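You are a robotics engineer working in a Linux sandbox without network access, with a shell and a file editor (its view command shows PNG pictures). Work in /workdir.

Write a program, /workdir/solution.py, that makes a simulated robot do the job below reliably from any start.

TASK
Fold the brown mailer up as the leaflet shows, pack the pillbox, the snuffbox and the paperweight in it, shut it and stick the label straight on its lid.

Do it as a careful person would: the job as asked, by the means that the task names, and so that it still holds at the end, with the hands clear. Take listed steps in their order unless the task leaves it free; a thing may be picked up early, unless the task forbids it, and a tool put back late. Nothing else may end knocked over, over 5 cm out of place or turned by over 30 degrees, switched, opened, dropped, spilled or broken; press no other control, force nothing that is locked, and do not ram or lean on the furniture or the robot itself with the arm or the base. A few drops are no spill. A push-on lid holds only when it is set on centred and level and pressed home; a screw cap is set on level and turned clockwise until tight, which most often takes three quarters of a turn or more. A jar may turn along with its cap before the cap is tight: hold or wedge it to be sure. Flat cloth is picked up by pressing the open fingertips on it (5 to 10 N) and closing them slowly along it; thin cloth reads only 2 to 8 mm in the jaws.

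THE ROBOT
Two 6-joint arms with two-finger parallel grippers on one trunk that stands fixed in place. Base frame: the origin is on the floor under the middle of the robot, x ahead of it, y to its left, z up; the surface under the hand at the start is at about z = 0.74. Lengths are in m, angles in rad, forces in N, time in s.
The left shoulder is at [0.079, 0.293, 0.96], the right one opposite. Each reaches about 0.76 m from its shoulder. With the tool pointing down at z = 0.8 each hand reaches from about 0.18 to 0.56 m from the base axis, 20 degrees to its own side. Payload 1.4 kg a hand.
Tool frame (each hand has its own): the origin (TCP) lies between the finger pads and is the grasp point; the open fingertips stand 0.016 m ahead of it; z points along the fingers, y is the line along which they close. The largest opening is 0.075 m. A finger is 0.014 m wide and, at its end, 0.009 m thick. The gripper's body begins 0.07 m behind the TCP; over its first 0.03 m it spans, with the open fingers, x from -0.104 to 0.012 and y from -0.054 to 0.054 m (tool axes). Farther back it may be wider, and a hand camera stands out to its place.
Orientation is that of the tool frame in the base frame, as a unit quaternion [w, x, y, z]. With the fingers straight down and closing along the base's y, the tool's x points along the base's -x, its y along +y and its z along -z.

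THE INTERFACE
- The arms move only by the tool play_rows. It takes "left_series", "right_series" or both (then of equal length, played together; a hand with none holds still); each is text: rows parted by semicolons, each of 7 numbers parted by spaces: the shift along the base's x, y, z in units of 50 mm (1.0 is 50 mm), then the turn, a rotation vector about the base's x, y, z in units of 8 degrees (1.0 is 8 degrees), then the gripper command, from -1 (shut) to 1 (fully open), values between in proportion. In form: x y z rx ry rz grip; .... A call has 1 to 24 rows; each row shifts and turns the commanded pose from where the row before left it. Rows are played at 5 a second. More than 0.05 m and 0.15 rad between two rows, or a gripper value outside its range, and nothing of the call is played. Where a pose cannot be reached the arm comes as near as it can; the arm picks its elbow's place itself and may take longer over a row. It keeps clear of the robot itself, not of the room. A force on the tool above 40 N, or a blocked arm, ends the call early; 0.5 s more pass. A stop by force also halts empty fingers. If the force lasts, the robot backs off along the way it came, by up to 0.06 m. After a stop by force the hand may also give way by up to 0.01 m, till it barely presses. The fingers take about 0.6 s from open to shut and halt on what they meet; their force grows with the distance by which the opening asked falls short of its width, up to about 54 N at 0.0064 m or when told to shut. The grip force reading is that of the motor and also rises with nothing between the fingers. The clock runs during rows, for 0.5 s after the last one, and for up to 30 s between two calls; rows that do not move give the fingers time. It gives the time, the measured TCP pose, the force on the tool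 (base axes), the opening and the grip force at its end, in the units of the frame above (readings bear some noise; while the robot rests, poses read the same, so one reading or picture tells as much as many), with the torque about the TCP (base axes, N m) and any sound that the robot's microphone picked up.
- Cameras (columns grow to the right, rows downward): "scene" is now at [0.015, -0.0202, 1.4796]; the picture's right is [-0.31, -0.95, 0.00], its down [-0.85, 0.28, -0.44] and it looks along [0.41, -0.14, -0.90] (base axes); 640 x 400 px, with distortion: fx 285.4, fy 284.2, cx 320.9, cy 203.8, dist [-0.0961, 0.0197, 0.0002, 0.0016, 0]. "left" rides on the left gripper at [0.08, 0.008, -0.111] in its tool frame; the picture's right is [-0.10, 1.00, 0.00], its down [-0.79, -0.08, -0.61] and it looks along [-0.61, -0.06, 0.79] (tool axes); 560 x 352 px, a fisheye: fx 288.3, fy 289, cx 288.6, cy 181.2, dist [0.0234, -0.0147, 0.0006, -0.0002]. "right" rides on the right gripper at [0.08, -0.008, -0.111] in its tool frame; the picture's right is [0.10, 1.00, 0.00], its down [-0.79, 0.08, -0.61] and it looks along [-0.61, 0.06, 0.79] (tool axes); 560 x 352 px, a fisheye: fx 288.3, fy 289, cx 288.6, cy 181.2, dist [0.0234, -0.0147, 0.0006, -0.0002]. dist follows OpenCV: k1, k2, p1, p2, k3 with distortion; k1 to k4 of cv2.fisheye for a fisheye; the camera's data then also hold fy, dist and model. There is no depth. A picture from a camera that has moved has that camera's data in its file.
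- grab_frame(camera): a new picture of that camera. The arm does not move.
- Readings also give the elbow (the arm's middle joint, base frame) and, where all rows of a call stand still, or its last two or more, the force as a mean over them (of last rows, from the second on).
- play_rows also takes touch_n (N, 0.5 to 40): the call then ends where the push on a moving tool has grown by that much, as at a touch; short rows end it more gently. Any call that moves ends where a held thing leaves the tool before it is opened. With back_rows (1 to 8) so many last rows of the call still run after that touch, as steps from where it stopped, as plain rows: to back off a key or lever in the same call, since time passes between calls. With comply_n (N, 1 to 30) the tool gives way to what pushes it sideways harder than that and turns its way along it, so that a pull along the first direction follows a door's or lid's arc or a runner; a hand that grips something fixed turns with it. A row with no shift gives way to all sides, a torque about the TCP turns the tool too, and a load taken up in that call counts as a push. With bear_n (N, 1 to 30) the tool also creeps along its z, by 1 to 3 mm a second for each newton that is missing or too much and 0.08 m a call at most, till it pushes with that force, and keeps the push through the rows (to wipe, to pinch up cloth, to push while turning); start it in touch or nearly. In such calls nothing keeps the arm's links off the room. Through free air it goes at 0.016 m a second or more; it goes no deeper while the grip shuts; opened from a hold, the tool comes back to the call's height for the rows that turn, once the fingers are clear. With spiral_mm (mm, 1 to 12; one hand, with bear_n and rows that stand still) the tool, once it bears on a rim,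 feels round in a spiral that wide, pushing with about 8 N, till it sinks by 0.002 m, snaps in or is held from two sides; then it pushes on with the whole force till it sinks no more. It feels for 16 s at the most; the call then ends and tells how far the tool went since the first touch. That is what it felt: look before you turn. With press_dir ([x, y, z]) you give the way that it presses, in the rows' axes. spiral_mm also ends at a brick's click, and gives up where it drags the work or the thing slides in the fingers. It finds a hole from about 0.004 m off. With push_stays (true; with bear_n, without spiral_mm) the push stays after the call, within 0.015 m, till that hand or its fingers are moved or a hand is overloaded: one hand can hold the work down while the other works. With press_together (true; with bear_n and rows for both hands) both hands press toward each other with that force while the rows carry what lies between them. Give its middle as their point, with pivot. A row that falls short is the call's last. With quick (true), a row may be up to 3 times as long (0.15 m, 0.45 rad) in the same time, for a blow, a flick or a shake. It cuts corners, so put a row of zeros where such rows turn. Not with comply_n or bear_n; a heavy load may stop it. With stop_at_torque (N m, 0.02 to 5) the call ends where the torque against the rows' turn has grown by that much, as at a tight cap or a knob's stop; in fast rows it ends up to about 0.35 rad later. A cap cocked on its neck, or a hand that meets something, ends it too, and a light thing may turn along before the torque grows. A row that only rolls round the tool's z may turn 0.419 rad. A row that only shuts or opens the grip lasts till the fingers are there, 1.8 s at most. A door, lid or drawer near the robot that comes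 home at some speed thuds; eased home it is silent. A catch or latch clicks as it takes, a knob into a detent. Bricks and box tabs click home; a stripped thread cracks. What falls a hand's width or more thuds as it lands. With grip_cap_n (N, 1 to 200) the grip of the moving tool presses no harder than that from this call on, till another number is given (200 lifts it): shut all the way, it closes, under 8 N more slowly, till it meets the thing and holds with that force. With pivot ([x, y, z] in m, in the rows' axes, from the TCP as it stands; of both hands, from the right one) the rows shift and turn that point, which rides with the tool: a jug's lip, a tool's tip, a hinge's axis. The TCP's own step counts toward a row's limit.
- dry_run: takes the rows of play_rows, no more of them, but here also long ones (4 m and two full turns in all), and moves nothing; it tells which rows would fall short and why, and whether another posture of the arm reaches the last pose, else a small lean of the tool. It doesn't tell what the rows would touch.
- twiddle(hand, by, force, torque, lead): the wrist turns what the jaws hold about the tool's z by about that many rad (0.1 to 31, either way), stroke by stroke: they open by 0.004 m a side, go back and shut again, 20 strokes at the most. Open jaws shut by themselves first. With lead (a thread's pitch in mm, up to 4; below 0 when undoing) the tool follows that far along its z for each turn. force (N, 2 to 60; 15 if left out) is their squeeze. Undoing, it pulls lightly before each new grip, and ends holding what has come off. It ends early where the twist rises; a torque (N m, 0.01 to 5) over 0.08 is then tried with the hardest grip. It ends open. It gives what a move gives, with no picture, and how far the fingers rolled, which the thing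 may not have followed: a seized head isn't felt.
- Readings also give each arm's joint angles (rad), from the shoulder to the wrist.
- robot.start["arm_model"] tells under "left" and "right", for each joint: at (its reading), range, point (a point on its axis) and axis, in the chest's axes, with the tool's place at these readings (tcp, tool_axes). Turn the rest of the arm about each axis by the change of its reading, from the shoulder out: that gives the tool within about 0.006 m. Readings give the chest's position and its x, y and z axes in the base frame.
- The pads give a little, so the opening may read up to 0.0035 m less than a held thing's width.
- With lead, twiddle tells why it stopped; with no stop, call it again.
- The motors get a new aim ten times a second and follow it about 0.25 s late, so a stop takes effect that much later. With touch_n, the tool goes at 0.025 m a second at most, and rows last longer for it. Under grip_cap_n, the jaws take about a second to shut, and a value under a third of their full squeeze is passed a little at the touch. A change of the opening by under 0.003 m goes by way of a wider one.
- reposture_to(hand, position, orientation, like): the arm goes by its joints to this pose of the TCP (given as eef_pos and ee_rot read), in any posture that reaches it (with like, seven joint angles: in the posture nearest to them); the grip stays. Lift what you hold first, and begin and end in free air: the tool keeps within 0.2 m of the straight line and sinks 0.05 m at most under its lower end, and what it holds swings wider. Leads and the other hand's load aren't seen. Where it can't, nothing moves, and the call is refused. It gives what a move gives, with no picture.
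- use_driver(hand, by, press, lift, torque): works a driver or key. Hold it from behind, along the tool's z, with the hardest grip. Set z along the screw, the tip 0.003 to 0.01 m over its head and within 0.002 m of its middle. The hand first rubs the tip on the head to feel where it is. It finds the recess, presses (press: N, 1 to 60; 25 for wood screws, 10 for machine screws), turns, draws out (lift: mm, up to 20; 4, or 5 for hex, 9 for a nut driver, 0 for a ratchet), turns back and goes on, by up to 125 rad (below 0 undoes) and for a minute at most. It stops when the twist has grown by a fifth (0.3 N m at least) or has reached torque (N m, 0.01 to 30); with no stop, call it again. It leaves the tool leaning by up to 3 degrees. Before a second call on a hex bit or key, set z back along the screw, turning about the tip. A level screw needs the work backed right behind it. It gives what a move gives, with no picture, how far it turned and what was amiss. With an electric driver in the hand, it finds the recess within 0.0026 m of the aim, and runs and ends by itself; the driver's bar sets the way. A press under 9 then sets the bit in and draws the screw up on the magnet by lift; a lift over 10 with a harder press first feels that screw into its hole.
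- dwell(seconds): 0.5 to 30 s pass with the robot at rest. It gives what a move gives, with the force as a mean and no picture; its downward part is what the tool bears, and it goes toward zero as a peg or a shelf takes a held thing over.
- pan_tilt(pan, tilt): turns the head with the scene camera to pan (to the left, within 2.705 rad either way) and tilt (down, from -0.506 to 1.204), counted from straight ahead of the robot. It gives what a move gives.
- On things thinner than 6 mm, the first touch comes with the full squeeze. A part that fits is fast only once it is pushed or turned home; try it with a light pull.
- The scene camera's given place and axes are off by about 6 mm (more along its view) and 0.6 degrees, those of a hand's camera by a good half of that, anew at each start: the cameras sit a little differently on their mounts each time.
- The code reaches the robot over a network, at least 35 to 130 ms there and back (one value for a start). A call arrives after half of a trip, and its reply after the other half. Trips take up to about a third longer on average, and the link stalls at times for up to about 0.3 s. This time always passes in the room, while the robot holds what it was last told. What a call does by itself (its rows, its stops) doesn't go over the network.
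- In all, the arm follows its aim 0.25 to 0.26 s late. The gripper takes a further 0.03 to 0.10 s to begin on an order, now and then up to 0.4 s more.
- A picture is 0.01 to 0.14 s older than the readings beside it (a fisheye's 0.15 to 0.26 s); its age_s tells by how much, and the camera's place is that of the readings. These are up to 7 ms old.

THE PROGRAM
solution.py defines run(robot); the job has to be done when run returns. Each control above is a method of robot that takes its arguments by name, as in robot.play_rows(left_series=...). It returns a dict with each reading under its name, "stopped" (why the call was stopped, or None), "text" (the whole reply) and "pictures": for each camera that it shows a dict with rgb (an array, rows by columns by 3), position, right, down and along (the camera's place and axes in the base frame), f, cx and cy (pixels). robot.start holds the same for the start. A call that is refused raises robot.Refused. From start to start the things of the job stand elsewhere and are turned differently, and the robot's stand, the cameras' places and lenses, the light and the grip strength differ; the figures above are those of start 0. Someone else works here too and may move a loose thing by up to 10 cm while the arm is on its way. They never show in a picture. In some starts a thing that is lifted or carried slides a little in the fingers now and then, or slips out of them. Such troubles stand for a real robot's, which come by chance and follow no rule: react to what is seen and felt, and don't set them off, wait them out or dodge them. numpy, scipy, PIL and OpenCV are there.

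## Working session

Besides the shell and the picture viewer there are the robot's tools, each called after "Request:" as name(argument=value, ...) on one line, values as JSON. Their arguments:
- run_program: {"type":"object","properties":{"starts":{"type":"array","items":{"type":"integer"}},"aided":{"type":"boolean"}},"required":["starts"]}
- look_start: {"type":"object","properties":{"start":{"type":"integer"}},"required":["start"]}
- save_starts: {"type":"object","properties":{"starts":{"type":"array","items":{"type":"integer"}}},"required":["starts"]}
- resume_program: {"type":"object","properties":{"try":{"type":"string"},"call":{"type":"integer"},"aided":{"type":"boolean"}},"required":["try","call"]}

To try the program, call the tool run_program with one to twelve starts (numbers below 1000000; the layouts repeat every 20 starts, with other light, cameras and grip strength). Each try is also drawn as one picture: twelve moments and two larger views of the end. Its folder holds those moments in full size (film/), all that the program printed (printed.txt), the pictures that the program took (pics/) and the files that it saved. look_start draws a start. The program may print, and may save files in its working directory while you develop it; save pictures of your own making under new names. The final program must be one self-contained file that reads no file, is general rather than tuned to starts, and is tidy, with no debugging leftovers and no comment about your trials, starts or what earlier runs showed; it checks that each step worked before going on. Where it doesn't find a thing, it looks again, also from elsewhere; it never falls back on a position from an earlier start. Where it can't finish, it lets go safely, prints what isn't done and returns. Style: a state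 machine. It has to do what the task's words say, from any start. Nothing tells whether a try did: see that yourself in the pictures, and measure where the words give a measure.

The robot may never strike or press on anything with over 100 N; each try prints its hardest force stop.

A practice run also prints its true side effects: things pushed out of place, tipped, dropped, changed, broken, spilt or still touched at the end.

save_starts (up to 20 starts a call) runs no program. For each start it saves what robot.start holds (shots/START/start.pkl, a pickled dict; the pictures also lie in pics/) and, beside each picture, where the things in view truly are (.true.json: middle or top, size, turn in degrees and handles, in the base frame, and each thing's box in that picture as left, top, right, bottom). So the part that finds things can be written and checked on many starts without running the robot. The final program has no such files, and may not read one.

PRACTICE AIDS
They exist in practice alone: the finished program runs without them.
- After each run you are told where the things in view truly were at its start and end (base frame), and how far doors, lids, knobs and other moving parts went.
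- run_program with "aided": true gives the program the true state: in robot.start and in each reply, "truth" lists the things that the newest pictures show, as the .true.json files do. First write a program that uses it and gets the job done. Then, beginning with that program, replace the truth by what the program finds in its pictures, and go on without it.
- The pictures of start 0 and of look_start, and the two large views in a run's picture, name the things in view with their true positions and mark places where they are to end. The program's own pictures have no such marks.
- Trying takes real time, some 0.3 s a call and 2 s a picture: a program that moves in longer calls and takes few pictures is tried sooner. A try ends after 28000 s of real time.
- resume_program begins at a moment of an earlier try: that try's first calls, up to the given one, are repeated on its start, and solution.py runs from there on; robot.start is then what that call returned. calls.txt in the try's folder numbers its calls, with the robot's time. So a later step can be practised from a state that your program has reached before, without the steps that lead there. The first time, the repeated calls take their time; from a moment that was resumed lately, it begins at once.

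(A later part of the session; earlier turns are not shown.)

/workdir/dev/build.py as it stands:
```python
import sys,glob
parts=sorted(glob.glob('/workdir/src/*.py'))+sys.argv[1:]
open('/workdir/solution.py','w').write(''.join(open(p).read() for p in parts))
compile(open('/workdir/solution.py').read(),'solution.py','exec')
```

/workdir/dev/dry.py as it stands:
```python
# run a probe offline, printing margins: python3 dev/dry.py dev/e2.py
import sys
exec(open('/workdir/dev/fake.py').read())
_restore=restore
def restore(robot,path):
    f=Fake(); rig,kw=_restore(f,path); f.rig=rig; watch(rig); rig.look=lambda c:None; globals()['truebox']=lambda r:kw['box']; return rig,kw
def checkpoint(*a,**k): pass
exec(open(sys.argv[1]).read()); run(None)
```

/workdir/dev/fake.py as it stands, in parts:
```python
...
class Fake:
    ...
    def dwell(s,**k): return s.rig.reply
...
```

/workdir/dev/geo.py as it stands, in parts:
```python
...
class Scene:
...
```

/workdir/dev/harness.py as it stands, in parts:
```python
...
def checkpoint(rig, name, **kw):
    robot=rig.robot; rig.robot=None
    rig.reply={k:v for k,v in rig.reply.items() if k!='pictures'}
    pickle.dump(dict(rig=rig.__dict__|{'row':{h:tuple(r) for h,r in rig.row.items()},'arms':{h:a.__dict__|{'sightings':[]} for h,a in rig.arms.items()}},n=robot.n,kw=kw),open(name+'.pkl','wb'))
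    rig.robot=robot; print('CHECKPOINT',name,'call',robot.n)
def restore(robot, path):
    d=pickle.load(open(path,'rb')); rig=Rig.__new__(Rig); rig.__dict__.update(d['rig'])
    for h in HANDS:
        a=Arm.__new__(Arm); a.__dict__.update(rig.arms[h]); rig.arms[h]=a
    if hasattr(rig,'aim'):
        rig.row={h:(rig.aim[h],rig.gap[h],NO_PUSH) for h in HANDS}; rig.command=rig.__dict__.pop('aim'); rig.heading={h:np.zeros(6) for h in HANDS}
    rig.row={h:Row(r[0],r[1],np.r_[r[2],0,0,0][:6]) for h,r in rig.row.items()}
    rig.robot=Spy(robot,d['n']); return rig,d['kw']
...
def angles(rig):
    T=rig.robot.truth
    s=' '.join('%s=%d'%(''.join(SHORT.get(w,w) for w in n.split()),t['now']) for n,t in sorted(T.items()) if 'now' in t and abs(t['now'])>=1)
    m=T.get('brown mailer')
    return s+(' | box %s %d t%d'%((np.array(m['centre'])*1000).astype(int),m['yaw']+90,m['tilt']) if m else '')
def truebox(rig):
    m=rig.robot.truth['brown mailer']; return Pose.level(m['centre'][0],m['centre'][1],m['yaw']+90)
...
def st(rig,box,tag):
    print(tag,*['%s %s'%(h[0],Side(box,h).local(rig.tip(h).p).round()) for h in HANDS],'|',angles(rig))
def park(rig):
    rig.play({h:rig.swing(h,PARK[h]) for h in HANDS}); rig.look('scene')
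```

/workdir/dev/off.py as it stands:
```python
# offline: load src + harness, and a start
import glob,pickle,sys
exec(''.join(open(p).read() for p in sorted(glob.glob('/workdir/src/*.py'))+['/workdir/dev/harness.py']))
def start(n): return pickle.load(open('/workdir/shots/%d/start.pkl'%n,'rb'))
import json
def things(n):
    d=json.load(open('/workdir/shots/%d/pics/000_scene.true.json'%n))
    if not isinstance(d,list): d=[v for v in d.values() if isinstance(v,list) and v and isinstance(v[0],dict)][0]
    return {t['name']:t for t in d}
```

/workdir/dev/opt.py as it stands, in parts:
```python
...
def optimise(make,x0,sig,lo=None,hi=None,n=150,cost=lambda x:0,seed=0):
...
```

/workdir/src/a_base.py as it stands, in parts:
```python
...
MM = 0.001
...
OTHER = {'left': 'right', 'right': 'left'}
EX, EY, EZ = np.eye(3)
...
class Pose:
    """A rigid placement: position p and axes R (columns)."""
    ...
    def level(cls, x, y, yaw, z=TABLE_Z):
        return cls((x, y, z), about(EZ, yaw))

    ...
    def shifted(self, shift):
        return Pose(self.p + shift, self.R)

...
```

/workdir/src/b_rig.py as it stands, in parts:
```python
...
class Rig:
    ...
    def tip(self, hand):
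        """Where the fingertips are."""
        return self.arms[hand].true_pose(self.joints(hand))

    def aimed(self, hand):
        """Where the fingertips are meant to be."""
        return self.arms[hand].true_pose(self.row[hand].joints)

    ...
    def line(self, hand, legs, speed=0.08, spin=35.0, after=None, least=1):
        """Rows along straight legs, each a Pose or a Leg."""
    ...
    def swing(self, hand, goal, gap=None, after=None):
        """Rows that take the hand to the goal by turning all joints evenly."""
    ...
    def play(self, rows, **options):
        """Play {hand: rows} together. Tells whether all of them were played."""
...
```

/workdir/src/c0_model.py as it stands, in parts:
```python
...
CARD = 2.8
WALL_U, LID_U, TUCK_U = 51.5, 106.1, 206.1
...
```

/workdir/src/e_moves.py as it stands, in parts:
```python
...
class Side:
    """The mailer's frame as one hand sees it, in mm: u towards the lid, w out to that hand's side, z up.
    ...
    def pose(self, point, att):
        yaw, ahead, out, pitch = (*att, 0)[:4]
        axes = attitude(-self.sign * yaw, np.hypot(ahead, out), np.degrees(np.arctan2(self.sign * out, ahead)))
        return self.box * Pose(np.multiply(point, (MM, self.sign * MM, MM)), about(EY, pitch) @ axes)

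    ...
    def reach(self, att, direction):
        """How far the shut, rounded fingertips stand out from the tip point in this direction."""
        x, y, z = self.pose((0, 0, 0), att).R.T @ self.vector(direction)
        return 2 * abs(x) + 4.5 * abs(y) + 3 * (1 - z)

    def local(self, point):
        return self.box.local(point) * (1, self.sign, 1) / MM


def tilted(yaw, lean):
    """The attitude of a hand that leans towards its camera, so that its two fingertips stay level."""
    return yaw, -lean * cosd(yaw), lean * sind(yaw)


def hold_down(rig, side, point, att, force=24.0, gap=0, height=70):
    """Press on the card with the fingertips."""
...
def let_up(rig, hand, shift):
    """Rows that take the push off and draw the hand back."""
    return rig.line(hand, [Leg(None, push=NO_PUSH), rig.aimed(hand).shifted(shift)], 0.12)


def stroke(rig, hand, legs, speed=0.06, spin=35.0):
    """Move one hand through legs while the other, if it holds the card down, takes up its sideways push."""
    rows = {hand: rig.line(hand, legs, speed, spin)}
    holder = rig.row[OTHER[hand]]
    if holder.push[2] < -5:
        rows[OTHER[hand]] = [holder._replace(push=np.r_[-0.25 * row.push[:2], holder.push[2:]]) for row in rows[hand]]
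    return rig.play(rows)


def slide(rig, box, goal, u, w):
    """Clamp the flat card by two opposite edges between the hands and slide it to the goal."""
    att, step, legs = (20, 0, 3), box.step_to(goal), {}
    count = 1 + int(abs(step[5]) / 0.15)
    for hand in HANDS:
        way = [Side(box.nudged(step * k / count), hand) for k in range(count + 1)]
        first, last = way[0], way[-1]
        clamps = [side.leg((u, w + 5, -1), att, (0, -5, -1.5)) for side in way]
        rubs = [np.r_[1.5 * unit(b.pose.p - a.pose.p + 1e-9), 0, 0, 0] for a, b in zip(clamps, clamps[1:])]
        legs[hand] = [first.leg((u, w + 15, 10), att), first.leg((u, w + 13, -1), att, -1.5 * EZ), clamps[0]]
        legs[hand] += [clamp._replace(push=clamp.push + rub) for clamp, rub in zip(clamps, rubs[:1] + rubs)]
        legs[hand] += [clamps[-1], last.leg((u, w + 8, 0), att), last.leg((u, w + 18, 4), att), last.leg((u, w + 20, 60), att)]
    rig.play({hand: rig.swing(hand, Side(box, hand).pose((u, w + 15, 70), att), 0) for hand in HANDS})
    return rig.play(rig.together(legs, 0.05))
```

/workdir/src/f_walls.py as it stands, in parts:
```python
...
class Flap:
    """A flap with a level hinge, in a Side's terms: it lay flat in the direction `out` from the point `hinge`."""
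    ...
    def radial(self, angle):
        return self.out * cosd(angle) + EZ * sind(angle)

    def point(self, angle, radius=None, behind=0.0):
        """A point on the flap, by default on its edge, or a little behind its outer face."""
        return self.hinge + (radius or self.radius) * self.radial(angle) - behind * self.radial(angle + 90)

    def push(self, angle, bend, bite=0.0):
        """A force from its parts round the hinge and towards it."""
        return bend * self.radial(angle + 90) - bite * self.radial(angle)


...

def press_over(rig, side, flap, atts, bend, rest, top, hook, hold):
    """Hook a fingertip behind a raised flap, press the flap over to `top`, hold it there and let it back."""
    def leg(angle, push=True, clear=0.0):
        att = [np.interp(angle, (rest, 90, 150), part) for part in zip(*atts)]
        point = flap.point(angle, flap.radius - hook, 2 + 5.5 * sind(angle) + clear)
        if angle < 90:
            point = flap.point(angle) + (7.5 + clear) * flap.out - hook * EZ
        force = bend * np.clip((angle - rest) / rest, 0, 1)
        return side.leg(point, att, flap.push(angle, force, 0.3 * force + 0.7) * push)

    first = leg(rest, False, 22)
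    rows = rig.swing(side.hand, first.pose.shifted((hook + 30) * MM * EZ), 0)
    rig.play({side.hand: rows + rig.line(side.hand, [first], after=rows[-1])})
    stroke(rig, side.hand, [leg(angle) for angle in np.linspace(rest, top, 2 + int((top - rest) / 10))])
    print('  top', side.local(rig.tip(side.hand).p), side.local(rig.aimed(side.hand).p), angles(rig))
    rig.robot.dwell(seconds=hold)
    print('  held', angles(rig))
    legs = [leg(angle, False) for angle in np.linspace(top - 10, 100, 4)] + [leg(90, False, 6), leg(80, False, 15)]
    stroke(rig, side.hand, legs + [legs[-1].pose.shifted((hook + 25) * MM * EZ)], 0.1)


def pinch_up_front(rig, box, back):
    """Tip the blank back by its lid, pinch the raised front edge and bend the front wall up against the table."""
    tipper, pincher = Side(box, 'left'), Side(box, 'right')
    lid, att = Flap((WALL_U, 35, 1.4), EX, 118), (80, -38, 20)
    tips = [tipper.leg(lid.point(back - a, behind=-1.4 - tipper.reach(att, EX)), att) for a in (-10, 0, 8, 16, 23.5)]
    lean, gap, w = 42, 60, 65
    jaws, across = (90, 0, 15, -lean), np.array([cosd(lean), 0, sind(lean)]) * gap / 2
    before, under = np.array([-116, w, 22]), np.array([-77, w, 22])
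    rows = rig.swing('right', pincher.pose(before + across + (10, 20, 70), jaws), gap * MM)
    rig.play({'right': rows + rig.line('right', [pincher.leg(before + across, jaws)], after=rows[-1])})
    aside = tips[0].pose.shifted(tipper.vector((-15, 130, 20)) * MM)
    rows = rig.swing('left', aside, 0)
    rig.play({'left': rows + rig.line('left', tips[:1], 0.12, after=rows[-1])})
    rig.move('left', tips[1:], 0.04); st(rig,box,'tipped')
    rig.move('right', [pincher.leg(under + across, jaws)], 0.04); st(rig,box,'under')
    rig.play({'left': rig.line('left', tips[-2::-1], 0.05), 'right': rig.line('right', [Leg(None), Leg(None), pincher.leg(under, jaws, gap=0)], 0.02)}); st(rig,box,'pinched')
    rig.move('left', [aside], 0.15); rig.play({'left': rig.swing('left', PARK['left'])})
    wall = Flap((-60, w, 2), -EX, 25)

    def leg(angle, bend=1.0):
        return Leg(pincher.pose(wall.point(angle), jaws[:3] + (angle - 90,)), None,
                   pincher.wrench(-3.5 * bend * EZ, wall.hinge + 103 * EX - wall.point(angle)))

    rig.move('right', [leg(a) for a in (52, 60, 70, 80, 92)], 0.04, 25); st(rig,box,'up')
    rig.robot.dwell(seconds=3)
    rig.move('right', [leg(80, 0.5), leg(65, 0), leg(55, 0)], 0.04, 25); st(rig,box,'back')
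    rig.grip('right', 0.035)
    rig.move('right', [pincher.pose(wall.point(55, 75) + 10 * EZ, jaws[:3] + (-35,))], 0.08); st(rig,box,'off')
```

Request:
resume_program(try="040_start16", call=95, aided=true)

```text
start 16: the program ran to its end; ended at 230 s after 14 calls; force stops 0; side effects: none; picture: runs/041_start16/film.png
truly, at the start (base frame, m): brown mailer middle [0.369, -0.034, 0.741], turned -101.0 degrees; pillbox middle [0.295, 0.306, 0.751], turned -124.0 degrees; brown mailer inside top [0.373, -0.035, 0.743], turned -101.0 degrees; snuffbox middle [0.502, 0.289, 0.751], turned -43.0 degrees; paperweight middle [0.364, 0.264, 0.751], turned -109.0 degrees; label middle [0.346, -0.382, 0.815], turned -68.0 degrees; label feeder middle [0.388, -0.365, 0.777], turned -68.0 degrees; brown mailer left front ear middle [0.316, 0.096, 0.741], turned to -0.0 degrees (shut 90.0, open 0.0); brown mailer left inner wall middle [0.406, 0.149, 0.741], turned to -0.0 degrees (shut 90.0, open 0.0); brown mailer left wall top middle [0.4, 0.12, 0.741], turned to -0.0 degrees (shut 90.0, open 0.0); brown mailer left outer wall middle [0.394, 0.09, 0.741], turned to -0.0 degrees (shut 90.0, open 0.0); brown mailer front wall middle [0.292, -0.018, 0.741], turned to 0.0 degrees (shut 90.0, open 0.0); brown mailer left back ear middle [0.469, 0.066, 0.741], turned to 0.0 degrees (shut 90.0, open 0.0); brown mailer right inner wall middle [0.333, -0.217, 0.741], turned to 0.0 degrees (shut 90.0, open 0.0); brown mailer back wall middle [0.447, -0.049, 0.741], turned to -0.0 degrees (shut 90.0, open 0.0); brown mailer right wall top middle [0.339, -0.188, 0.741], turned to -0.0 degrees (shut 90.0, open 0.0)
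truly, at the end (base frame, m): brown mailer middle [0.395, -0.003, 0.742], turned -92.0 degrees; pillbox middle [0.295, 0.306, 0.751], turned -124.0 degrees; brown mailer inside top [0.399, -0.003, 0.743], turned -92.0 degrees; snuffbox middle [0.502, 0.289, 0.751], turned -43.0 degrees; paperweight middle [0.364, 0.264, 0.751], turned -109.0 degrees; label middle [0.346, -0.382, 0.815], turned -68.0 degrees; label feeder middle [0.388, -0.365, 0.777], turned -68.0 degrees; brown mailer right inner wall middle [0.389, -0.189, 0.743], turned to -0.0 degrees (shut 90.0, open 0.0); brown mailer left inner wall middle [0.402, 0.184, 0.742], turned to -0.0 degrees (shut 90.0, open 0.0); brown mailer right front ear middle [0.321, -0.117, 0.76], turned to 0.0 degrees (shut 90.0, open 0.0); brown mailer left front ear middle [0.329, 0.117, 0.76], turned to 1.2 degrees (shut 90.0, open 0.0); brown mailer right wall top middle [0.39, -0.159, 0.742], turned to -0.0 degrees (shut 90.0, open 0.0); brown mailer left wall top middle [0.401, 0.154, 0.742], turned to 0.3 degrees (shut 90.0, open 0.0); brown mailer right outer wall middle [0.391, -0.128, 0.742], turned to 0.8 degrees (shut 90.0, open 0.0); brown mailer right lid wing middle [0.474, -0.112, 0.842], turned to 10.6 degrees (shut 90.0, open 0.0); brown mailer left outer wall middle [0.4, 0.123, 0.742], turned to -0.0 degrees (shut 90.0, open 0.0)
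truly, parts that move: brown mailer left front ear turns from 90 (shut) to 0 (open) degrees: -0 at the start, -0 to 1.3 on the way, 1.2 at the end; brown mailer left inner wall turns from 90 (shut) to 0 (open) degrees: -0 at the start, -0 to -0 on the way, -0 at the end; brown mailer left wall top turns from 90 (shut) to 0 (open) degrees: -0 at the start, -0 to 0.4 on the way, 0.3 at the end; brown mailer left outer wall turns from 90 (shut) to 0 (open) degrees: -0 at the start, -0 to 0.3 on the way, -0 at the end; brown mailer front wall turns from 90 (shut) to 0 (open) degrees: 0 at the start, 0 to 80.6 on the way, 43.9 at the end; brown mailer left back ear turns from 90 (shut) to 0 (open) degrees: 0 at the start, -2.7 to 0 on the way, -2.7 at the end; brown mailer right inner wall turns from 90 (shut) to 0 (open) degrees: 0 at the start, 0 to 0 on the way, -0 at the end; brown mailer back wall turns from 90 (shut) to 0 (open) degrees: -0 at the start, -0 to 76.9 on the way, 70.8 at the end
tipped l [115.  36. 100.] r [-96.  67.  41.] | B=70 LBe=-2 Llidw=2 Rlidw=10 | box [403  -2 756] -2 t16
under l [116.  35. 100.] r [-56.  66.  41.] | B=70 LBe=-2 Llidw=2 | box [403  -2 756] -2 t16
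pinched l [ 50.  34. 119.] r [-68.  63.  32.] | B=69 F=23 LBe=-2 Llidw=2 Ro=1 | box [409  -1 751] -2 t10
up l [-176.  396.  231.] r [-58.  69.  29.] | B=70 F=80 LFe=1 RBe=-1 Rlidw=10 Ro=1 | box [399  -5 741] -2 t0
back l [-176.  396.  231.] r [-72.  66.  24.] | B=70 F=54 LFe=1 RBe=-1 Rlidw=10 | box [395  -3 743] -2 t1
off l [-176.  396.  231.] r [-105.   67.   73.] | B=70 F=43 LFe=1 RBe=-1 Rlidw=10 | box [395  -3 742] -2 t0
end l [-176.  396.  231.] r [-148.  403.  230.] | LFe=1 Rlidw=10 | box [395  -3 742] -2 t0
CHECKPOINT p5 call 109
```

```bash
cd /workdir
cat > dev/g1.py <<'E'
exec(open('/workdir/dev/opt.py').read())
box=Pose.level(0.39,0,0);L,R=Side(box,'left'),Side(box,'right')
def make(x):
    hu,hw,hy,ha,ho,pw,py,po,p1,p2,p3=x
    H=L.leg((hu,hw,3),(hy,ha,ho),(-2,0,-18),0); f=Flap((-WALL_U,pw,1.4),-EX,55.2); S=[]
    for a,p in ((44,p1),(90,p2),(125,p3),(152,p3)):
        att=(py,0,po,p)
        pt=f.point(a,39,1.4+R.reach(att,f.radial(a+90))) if a>80 else f.point(a)+(-14,0,-16)
        hs={'right':(R.leg(pt,att,f.push(a,8,3)*(a>50)),('front',))}
        if a<130: hs['left']=(H,())
        S.append((Scene(box,{'back':84,'front':a}),hs))
    return S
for seed in (0,1):
  optimise(make,(5,15,80,-8,38,30,105,35,-10,-10,-5),(5,6,8,4,4,5,8,4,4,4,4),(-20,-15,40,-30,10,20,60,0,-25,-15,-15),(25,60,125,15,50,70,130,50,10,20,20),n=200,cost=lambda x:max(0,x[1]+x[5]-45)*0.3,seed=seed)
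E
python3 dev/g1.py
```

```text
best -9.9 [ 16.  15. 105. -10.  37.  25. 103.  50.  -2. -12. -15.] l.card 0(body/front@1) l.lag -5(@0) r.card 3(finger/front@1) real 15(body@2) r.table 16(cam@0)
best -13.2 [ 17.  25.  76. -14.  42.  21.  83.  41.  -7. -14.  -8.] l.card -3(finger/front@2) l.lag -7(@0) real 9(body@2) r.card 5(finger/front@1) l.table 11(cam@0)
```

```bash
cd /workdir && cat > dev/g1.py <<'E'
exec(open('/workdir/dev/opt.py').read())
box=Pose.level(0.39,0,0);L,R=Side(box,'left'),Side(box,'right')
def make(x):
    hu,hw,hy,hl,pw,py,po,p1,p2,p3=x
    H=L.leg((hu,hw,3),tilted(hy,hl),(-2,0,-22),60); f=Flap((-WALL_U,pw,1.4),-EX,55.2); S=[]
    for a,p in ((44,p1),(90,p2),(125,p3),(152,p3)):
        att=(py,0,po,p)
        pt=f.point(a,39,1.4+R.reach(att,f.radial(a+90))) if a>80 else f.point(a)+(-14,0,-16)
        hs={'right':(R.leg(pt,att,f.push(a,8,3)*(a>50)),('front',)),'left':(H,())}
        S.append((Scene(box,{'back':84,'front':a}),hs))
    return S
for x0 in ((-10,160,90,25,-60,90,30,-10,-10,-5),(-20,185,10,20,-70,90,30,-10,-10,-5)):
  optimise(make,x0,(5,5,10,4,5,8,4,4,4,4),(-25,150,-20,0,-88,60,0,-25,-15,-15),(10,185,125,45,0,130,50,10,20,20),n=200,cost=lambda x:max(0,x[1]+x[4]-80)*0.15)
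print('pinch')
def make(x):
    pw,po=x; f=Flap((-WALL_U,pw,1.4),-EX,55.2); S=[]
    for a in (44,90,120): S.append((Scene(box,{'back':B,'front':a}),{'right':(R.leg(f.point(a,40),(90,0,po,a-90)),('front','right front ear'))}))
    return S
for B in (70,80): optimise(make,(75,35),(5,5),(30,0),(90,60),n=40)
E
python3 dev/g1.py
```

```text
best -0.4 [-15. 164.  99.  38. -84.  70.  41.  -9. -15.  -6.] r.card 7(tip/left front ear@1) l.card 17(finger/left front ear@2)
best -8.3 [ -7. 185.  18.  16. -82.  96.  38.  -2. -15. -13.] l.card 4(finger/left front ear@2) r.card 5(finger/front@1) real 25(body@3)
pinch
best -16.4 [85. 31.] r.block -7(body@0) r.card 0(link@2) r.reach 8(c3@0)
best -19.8 [73. 29.] r.card -11(body/lid@2) r.block -6(body@0) r.reach 12(c3@0)
```

```bash
cd /workdir && python3 - <<'E'
s=open('src/f_walls.py').read()
a=s.index('def press_over'); b=s.index('def pinch_up_front')
s=s[:a]+'''def press_over(rig, side, flap, atts, bend, rest, top, hook, hold, inward=0.0):
    """Hook a fingertip behind a raised flap, press the flap over to `top`, hold it there and let it back."""
    def leg(angle, push=True, clear=0.0):
        att = [np.interp(angle, (40, 90, 150), part) for part in zip(*atts)]
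        point = flap.point(angle, flap.radius - hook, CARD / 2 + side.reach(att, flap.radial(angle + 90)) + clear)
        if angle < 90:
            point = flap.point(angle) + (side.reach(att, -flap.out) + clear) * flap.out - hook * EZ
        force = bend * np.clip((angle - rest) / 35, 0, 1)
        point[1] -= inward * np.clip((angle - 100) / 30, 0, 1)
        return side.leg(point, att, flap.push(angle, force, 0.3 * force + 0.7) * push)

    first = leg(rest, False, 20)
    rows = rig.swing(side.hand, first.pose.shifted((hook + 30) * MM * EZ), 0)
    rig.play({side.hand: rows + rig.line(side.hand, [first], after=rows[-1])})
    stroke(rig, side.hand, [leg(angle) for angle in np.linspace(rest, top, 2 + int((top - rest) / 10))])
    print('  top', side.local(rig.tip(side.hand).p), side.local(rig.aimed(side.hand).p), angles(rig))
    rig.robot.dwell(seconds=hold)
    legs = [leg(angle, False) for angle in np.linspace(top - 10, 100, 4)] + [leg(90, False, 6), leg(80, False, 15)]
    stroke(rig, side.hand, legs + [legs[-1].pose.shifted((hook + 25) * MM * EZ)], 0.1)


'''+s[b:]
open('src/f_walls.py','w').write(s)
s=open('src/e_moves.py').read()
old=s[s.index("    if holder.push[2] < -5:"):s.index("def slide")]
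s=s.replace(old,'''    if holder.push[2] < -5:
        lever = rig.aimed(hand).p - rig.aimed(OTHER[hand]).p
        rows[OTHER[hand]] = [holder._replace(push=np.r_[-0.25 * row.push[:2], holder.push[2:5], -0.4 * np.cross(lever, row.push[:3])[2]])
                             for row in rows[hand]]
    return rig.play(rows)


''')
open('src/e_moves.py','w').write(s)
E
cat > dev/e2.py <<'E'
def run(robot):
    rig,kw=restore(robot,'/workdir/runs/041_start16/p5.pkl'); box=kw['box']
    L,R=Side(box,'left'),Side(box,'right')
    rig.play({'right':rig.swing('right',R.pose((150,220,200),(-45,-12,15)),0)})
    hold_down(rig,L,(-15,166,3),tilted(95,36),22,60); st(rig,box,'hold')
    press_over(rig,R,Flap((WALL_U,104,1.4),EX,143),((-45,-12,15),(-45,0,15),(-45,10,15)),3.2,70,160,27,6,30); st(rig,box,'off')
    rig.play({'right':rig.swing('right',R.pose((60,260,220),(0,0,15)),0)})
    rig.play({'right':rig.swing('right',R.pose((-110,40,130),(70,0,41)),0)})
    press_over(rig,R,Flap((-WALL_U,-78,1.4),-EX,55.2),((70,0,41,-9),(70,0,41,-15),(70,0,41,-6)),8,44,152,16,6); st(rig,box,'off')
    rig.play({'left':let_up(rig,'left',(0,0.03,0.08))})
    park(rig); st(rig,box,'end')
    checkpoint(rig,'p6',box=truebox(rig))
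E
python3 dev/dry.py dev/e2.py | grep -v '^move<pinch_up_ *$' && python3 dev/build.py dev/harness.py dev/e2.py
```

```text
run<<module>     r.lim 10(j4@0/11)
hold_down<run    
hold l [-15. 166.   3.] r [150. 220. 200.] | 
press_ove<run    
stroke<press_ove 
  top [-56.5  74.   43.9] [-56.5  74.   43.9] 
stroke<press_ove 
off l [-15. 166.   3.] r [ 99. 104. 167.] | 
run<<module>     r.lim 1(j4@6/7)
run<<module>     r.lim 6(j4@0/12)
press_ove<run    
stroke<press_ove other 22(body@4/13)
  top [-19.6 -78.   24.8] [-19.6 -78.   24.8] 
stroke<press_ove 
off l [-15. 166.   3.] r [-83. -78.  81.] | 
run<<module>     
park<run         l.lim 10(j4@16/19) r.lim 9(j4@18/19)
end l [-169.  397.  230.] r [-141.  402.  230.] | 
```

Request:
resume_program(try="041_start16", call=109, aided=true)

```text
start 16: the program ran to its end; ended at 282 s after 16 calls; force stops 3, the hardest at 44 N; side effects: none; picture: runs/042_start16/film.png
truly, at the start (base frame, m): brown mailer middle [0.369, -0.034, 0.741], turned -101.0 degrees; pillbox middle [0.295, 0.306, 0.751], turned -124.0 degrees; brown mailer inside top [0.373, -0.035, 0.743], turned -101.0 degrees; snuffbox middle [0.502, 0.289, 0.751], turned -43.0 degrees; paperweight middle [0.364, 0.264, 0.751], turned -109.0 degrees; label middle [0.346, -0.382, 0.815], turned -68.0 degrees; label feeder middle [0.388, -0.365, 0.777], turned -68.0 degrees; brown mailer left front ear middle [0.316, 0.096, 0.741], turned to -0.0 degrees (shut 90.0, open 0.0); brown mailer left inner wall middle [0.406, 0.149, 0.741], turned to -0.0 degrees (shut 90.0, open 0.0); brown mailer left wall top middle [0.4, 0.12, 0.741], turned to -0.0 degrees (shut 90.0, open 0.0); brown mailer left outer wall middle [0.394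, 0.09, 0.741], turned to -0.0 degrees (shut 90.0, open 0.0); brown mailer front wall middle [0.292, -0.018, 0.741], turned to 0.0 degrees (shut 90.0, open 0.0); brown mailer left back ear middle [0.469, 0.066, 0.741], turned to 0.0 degrees (shut 90.0, open 0.0); brown mailer right inner wall middle [0.333, -0.217, 0.741], turned to 0.0 degrees (shut 90.0, open 0.0); brown mailer back wall middle [0.447, -0.049, 0.741], turned to -0.0 degrees (shut 90.0, open 0.0); brown mailer right wall top middle [0.339, -0.188, 0.741], turned to -0.0 degrees (shut 90.0, open 0.0)
truly, at the end (base frame, m): brown mailer middle [0.462, 0.026, 0.742], turned -71.0 degrees; pillbox middle [0.295, 0.306, 0.751], turned -124.0 degrees; brown mailer inside top [0.466, 0.028, 0.743], turned -71.0 degrees; snuffbox middle [0.502, 0.289, 0.751], turned -43.0 degrees; paperweight middle [0.364, 0.264, 0.751], turned -109.0 degrees; label middle [0.346, -0.382, 0.815], turned -68.0 degrees; label feeder middle [0.388, -0.365, 0.777], turned -68.0 degrees; brown mailer left inner wall middle [0.402, 0.203, 0.742], turned to 1.1 degrees (shut 90.0, open 0.0); brown mailer left lid wing middle [0.467, 0.141, 0.844], turned to 0.7 degrees (shut 90.0, open 0.0); brown mailer left wall top middle [0.411, 0.175, 0.742], turned to -1.1 degrees (shut 90.0, open 0.0); brown mailer left front ear middle [0.355, 0.114, 0.757], turned to -0.0 degrees (shut 90.0, open 0.0); brown mailer right front ear middle [0.432, -0.108, 0.757], turned to 0.4 degrees (shut 90.0, open 0.0); brown mailer left outer wall middle [0.421, 0.146, 0.742], turned to 0.0 degrees (shut 90.0, open 0.0); brown mailer left back ear middle [0.477, 0.155, 0.767], turned to -2.7 degrees (shut 90.0, open 0.0); brown mailer right inner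 wall middle [0.523, -0.15, 0.742], turned to 0.1 degrees (shut 90.0, open 0.0); brown mailer right wall top middle [0.513, -0.122, 0.742], turned to 0.2 degrees (shut 90.0, open 0.0)
truly, parts that move: brown mailer left front ear turns from 90 (shut) to 0 (open) degrees: -0 at the start, -1.5 to 1.8 on the way, -0 at the end; brown mailer left inner wall turns from 90 (shut) to 0 (open) degrees: -0 at the start, -0 to 2.9 on the way, 1.1 at the end; brown mailer left wall top turns from 90 (shut) to 0 (open) degrees: -0 at the start, -1.4 to 7.5 on the way, -1.1 at the end; brown mailer left outer wall turns from 90 (shut) to 0 (open) degrees: -0 at the start, -0.1 to 3.7 on the way, 0 at the end; brown mailer front wall turns from 90 (shut) to 0 (open) degrees: 0 at the start, 0 to 81.2 on the way, 34.7 at the end; brown mailer left back ear turns from 90 (shut) to 0 (open) degrees: 0 at the start, -7.9 to 0 on the way, -2.7 at the end; brown mailer right inner wall turns from 90 (shut) to 0 (open) degrees: 0 at the start, 0 to 0.1 on the way, 0.1 at the end; brown mailer back wall turns from 90 (shut) to 0 (open) degrees: -0 at the start, -0 to 109.4 on the way, 109.4 at the end
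hold l [-20. 168.   1.] r [149. 220. 199.] | B=71 F=44 LBe=-2 LFe=1 Llidw=2 Rlidw=10 | box [396  -4 742] -2 t0
  top [-49.5  94.8  34.4] [-56.5  74.   43.9] LBe=-6 LFe=1 Li=1 Llidw=-18 RBe=-5 Rlidw=91 | box [395  -4 742] -3 t0
off l [-19. 167.   2.] r [ 98. 107. 164.] | LBe=-2 LFe=1 Li=1 Llidw=8 Lt=-1 lid=2 RBe=-1 Rlidw=52 | box [395  -4 742] -3 t0
   [call 119] stopped in row 8 (right hand): the force on the tool passed its limit at 43 N (the readings are from after the stop); the commanded pose is now the measured one ['stopped in row 8 (right hand): the force on the tool passed its limit at 43 N (the readings are from after the stop); the commanded pose is now the measured one']
   [call 120] stopped in row 11 (right hand): the force on the tool passed its limit at 44 N (the readings are from after the stop); the commanded pose is now the measured one ['stopped in row 11 (right hand): the force on the tool passed its limit at 44 N (the readings are from after the stop); the commanded pose is now the measured one']
  top [-195.3   56.1    4.7] [-195.3   56.1    4.7] F=21 LBe=-7 LFe=1 Llidw=-4 RFe=-1 Rlidw=27 tuck=4 | box [361   9 744] -17 t2
   [call 122] stopped in row 12 (right hand): the force on the tool passed its limit at 41 N (the readings are from after the stop); the commanded pose is now the measured one ['stopped in row 12 (right hand): the force on the tool passed its limit at 41 N (the readings are from after the stop); the commanded pose is now the measured one']
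off l [  0. 179.   8.] r [-170.   32.   11.] | F=20 LBe=-6 LFe=-1 Li=1 Llidw=4 Lt=-1 RFe=-1 Rlidw=30 tuck=2 | box [390  25 746] -17 t5
end l [-162.  400.  231.] r [-120.  388.  221.] | LBe=-2 Li=1 Lt=-1 | box [462  26 742] 19 t0
CHECKPOINT p6 call 125
```

View /workdir/runs/042_start16/film.png

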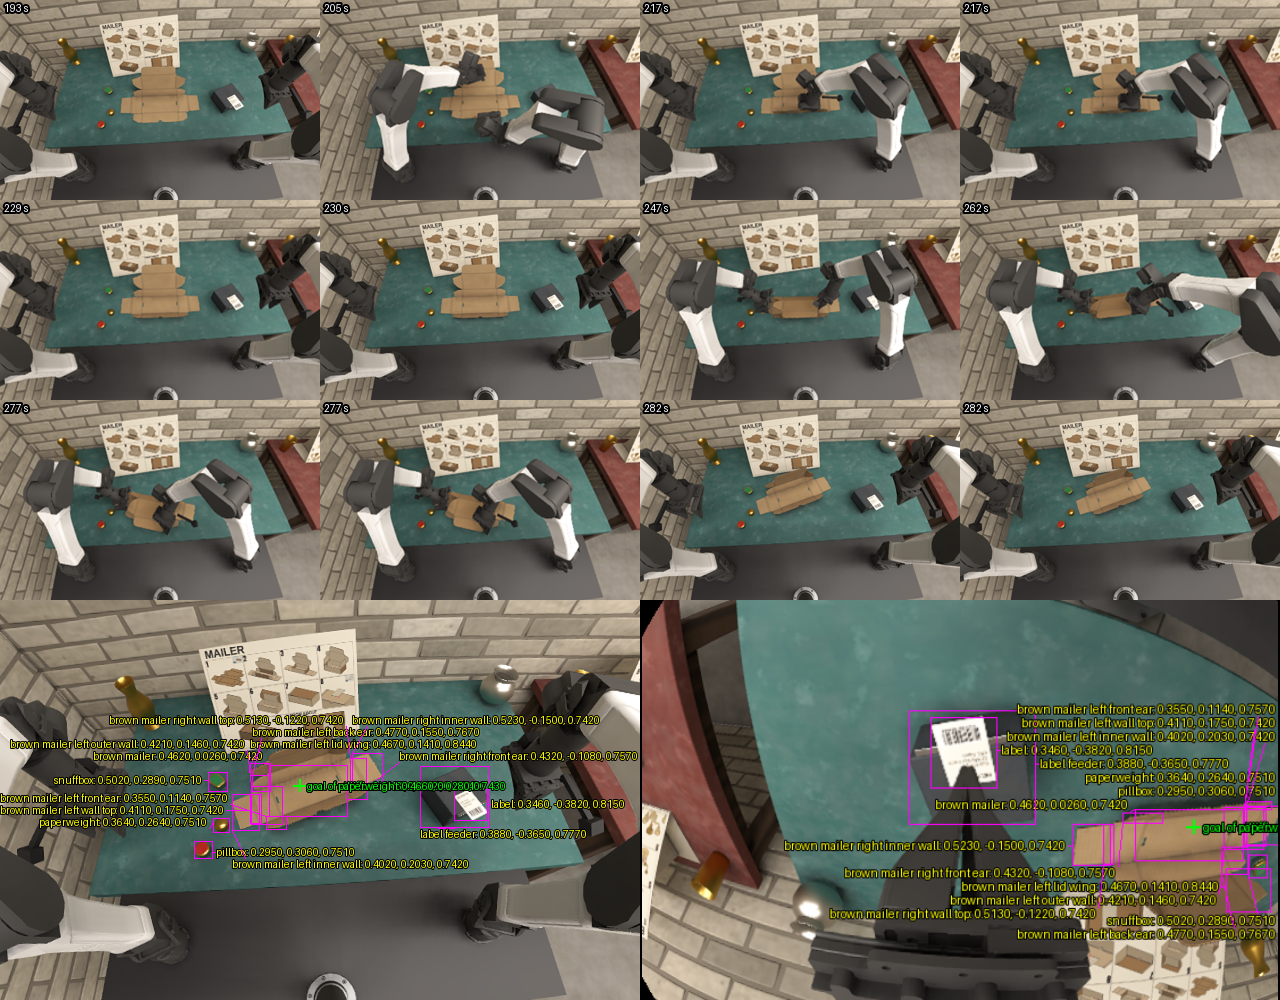

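```bash
cd /workdir && sed -n '/^def run/,$p' runs/034_start16/solution.py; cat runs/034_start16/printed.txt | cut -c1-200
```

```text
def run(robot):
    rig,kw=restore(robot,'/workdir/runs/030_start16/p1.pkl'); box=kw['box']
    L,R=Side(box,'left'),Side(box,'right')
    att=(-45,-12,15)
    rig.play({'left':rig.swing('left',L.pose((150,200,120),att),0)})
    rig.look('left')
    rig.play({'left':rig.swing('left',L.pose((212,104,60),att))})
    hold_down(rig,R,(0,0,3),(90,-12,15))
    flap=Flap((WALL_U,104,1.4),EX,143)
    lift_edge(rig,L,flap,att,6,2.5,36,slant=-1.5); st(rig,box,'off')
    lift_edge(rig,L,flap,att,4,2.5,90,10,slant=-1.2); st(rig,box,'off')
    rig.move('left',[L.pose((190,190,130),att)])
    rig.play({'right':let_up(rig,'right',(0,0,0.06))})
    rig.play({h:rig.swing(h,PARK[h]) for h in HANDS}); rig.look('scene')
    slide(rig,truebox(rig),Pose.level(0.35,0,0),-25,214); box=truebox(rig); st(rig,box,'drag')
    checkpoint(rig,'p2',box=box)
  start [ 4.6 -0.  -0.2]
  top [169.4 102.8  84.3] B=26 Llidw=12 lid=13 | box [305  -1 741] -1 t0
off l [222. 103.  42.] r [-5.  5. -1.] | B=6 lid=-1 | box [305  -1 741] -1 t0
  start [  7.7  -0.9 -24.9]
  top [ 61.4 103.9 126.2] B=80 Llidw=12 lid=12 | box [305  -1 741] -1 t0
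   [call 67] None ['the right forearm leant on something, up to 5 N']
off l [196. 104.  70.] r [-4.  5. -1.] | B=36 Llidw=2 | box [305  -1 741] -1 t0
drag l [-27. 236.  60.] r [-20. 236.  59.] |  | box [347   0 741] -1 t0
CHECKPOINT p2 call 74
```

View /workdir/v/top.png

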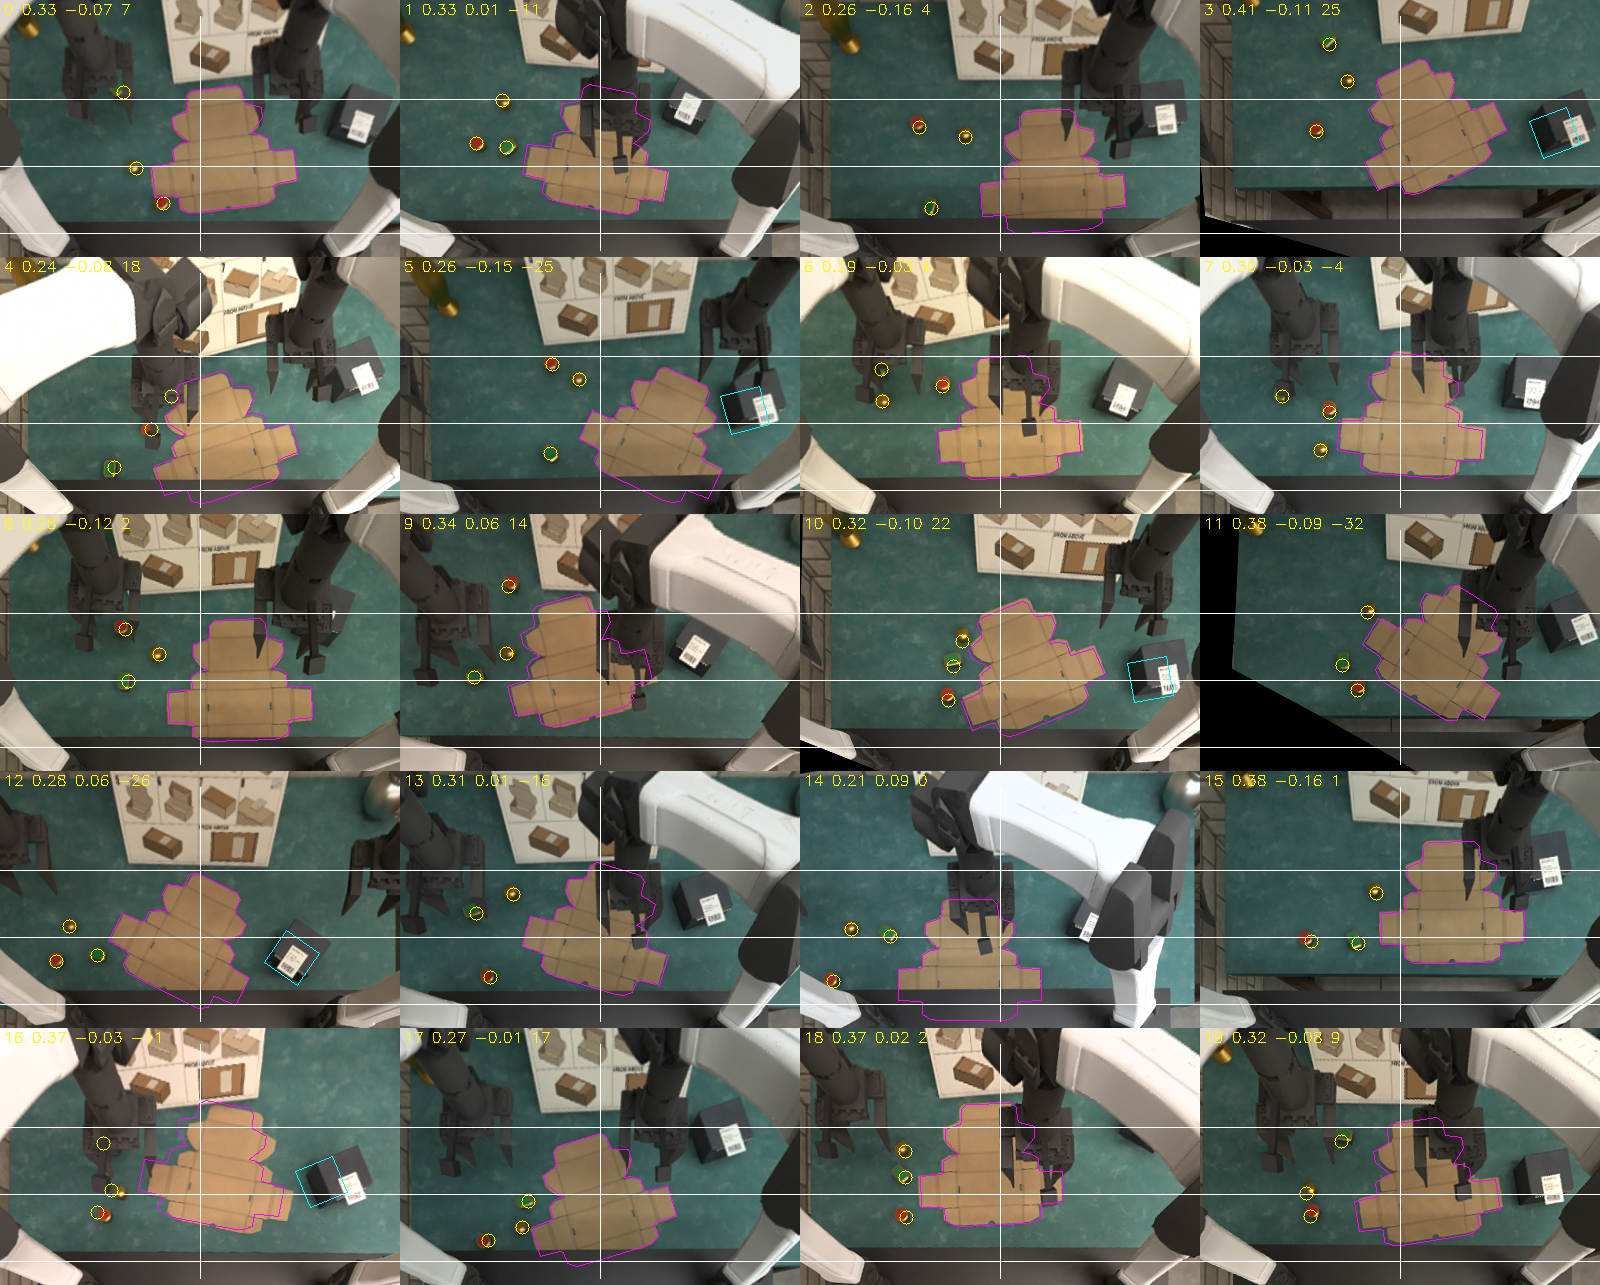

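```bash
cd /workdir && cat dev/top.py
```

```text
exec(open('/workdir/dev/off.py').read())
import json
tiles=[]
for n in range(20):
    s=start(n); p=s['pictures']['scene']; v=View(p,picture_pose(p),'scene')
    xs=np.arange(0.85,0.08,-0.003); ys=np.arange(0.6,-0.6,-0.003)
    G=np.stack([*np.meshgrid(xs,ys,indexing='ij'),np.full((len(xs),len(ys)),TABLE_Z)],-1)
    px=v.project(G).astype(np.float32); im=cv2.remap(v.rgb,px[...,0],px[...,1],cv2.INTER_LINEAR)
    T=things(n)
    P=lambda p:(int((0.6-p[1])/0.003),int((0.85-p[0])/0.003))
    for k in ('pillbox','snuffbox','paperweight'):
        if k in T: cv2.circle(im,P(T[k]['centre']),7,(255,255,0),1)
    m=T['brown mailer']; b=Pose.level(*m['centre'][:2],m['yaw']+90)
    cv2.polylines(im,[np.array([P(q) for q in b.apply(np.c_[BLANK_SHAPE,np.zeros(len(BLANK_SHAPE))])])],True,(255,0,255),1)
    if 'label feeder' in T:
        f=T['label feeder']; fp=Pose.level(*f['centre'][:2],f['yaw'])
        cv2.polylines(im,[np.array([P(q) for q in fp.apply([(.06,.059,0),(.06,-.059,0),(-.06,-.059,0),(-.06,.059,0)])])],True,(0,255,255),1)
    for x in (0.15,0.35,0.55): cv2.line(im,P((x,0.6)),P((x,-0.6)),(255,255,255),1)
    cv2.line(im,P((0.1,0)),P((0.8,0)),(255,255,255),1)
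    cv2.putText(im,'%d %.2f %.2f %d'%(n,*b.p[:2],b.yaw),(3,14),0,0.5,(255,255,0),1)
    tiles.append(im)
M=np.vstack([np.hstack(tiles[i:i+4]) for i in range(0,20,4)])
cv2.imwrite('/workdir/v/top.png',M[...,::-1]); print(M.shape)
```

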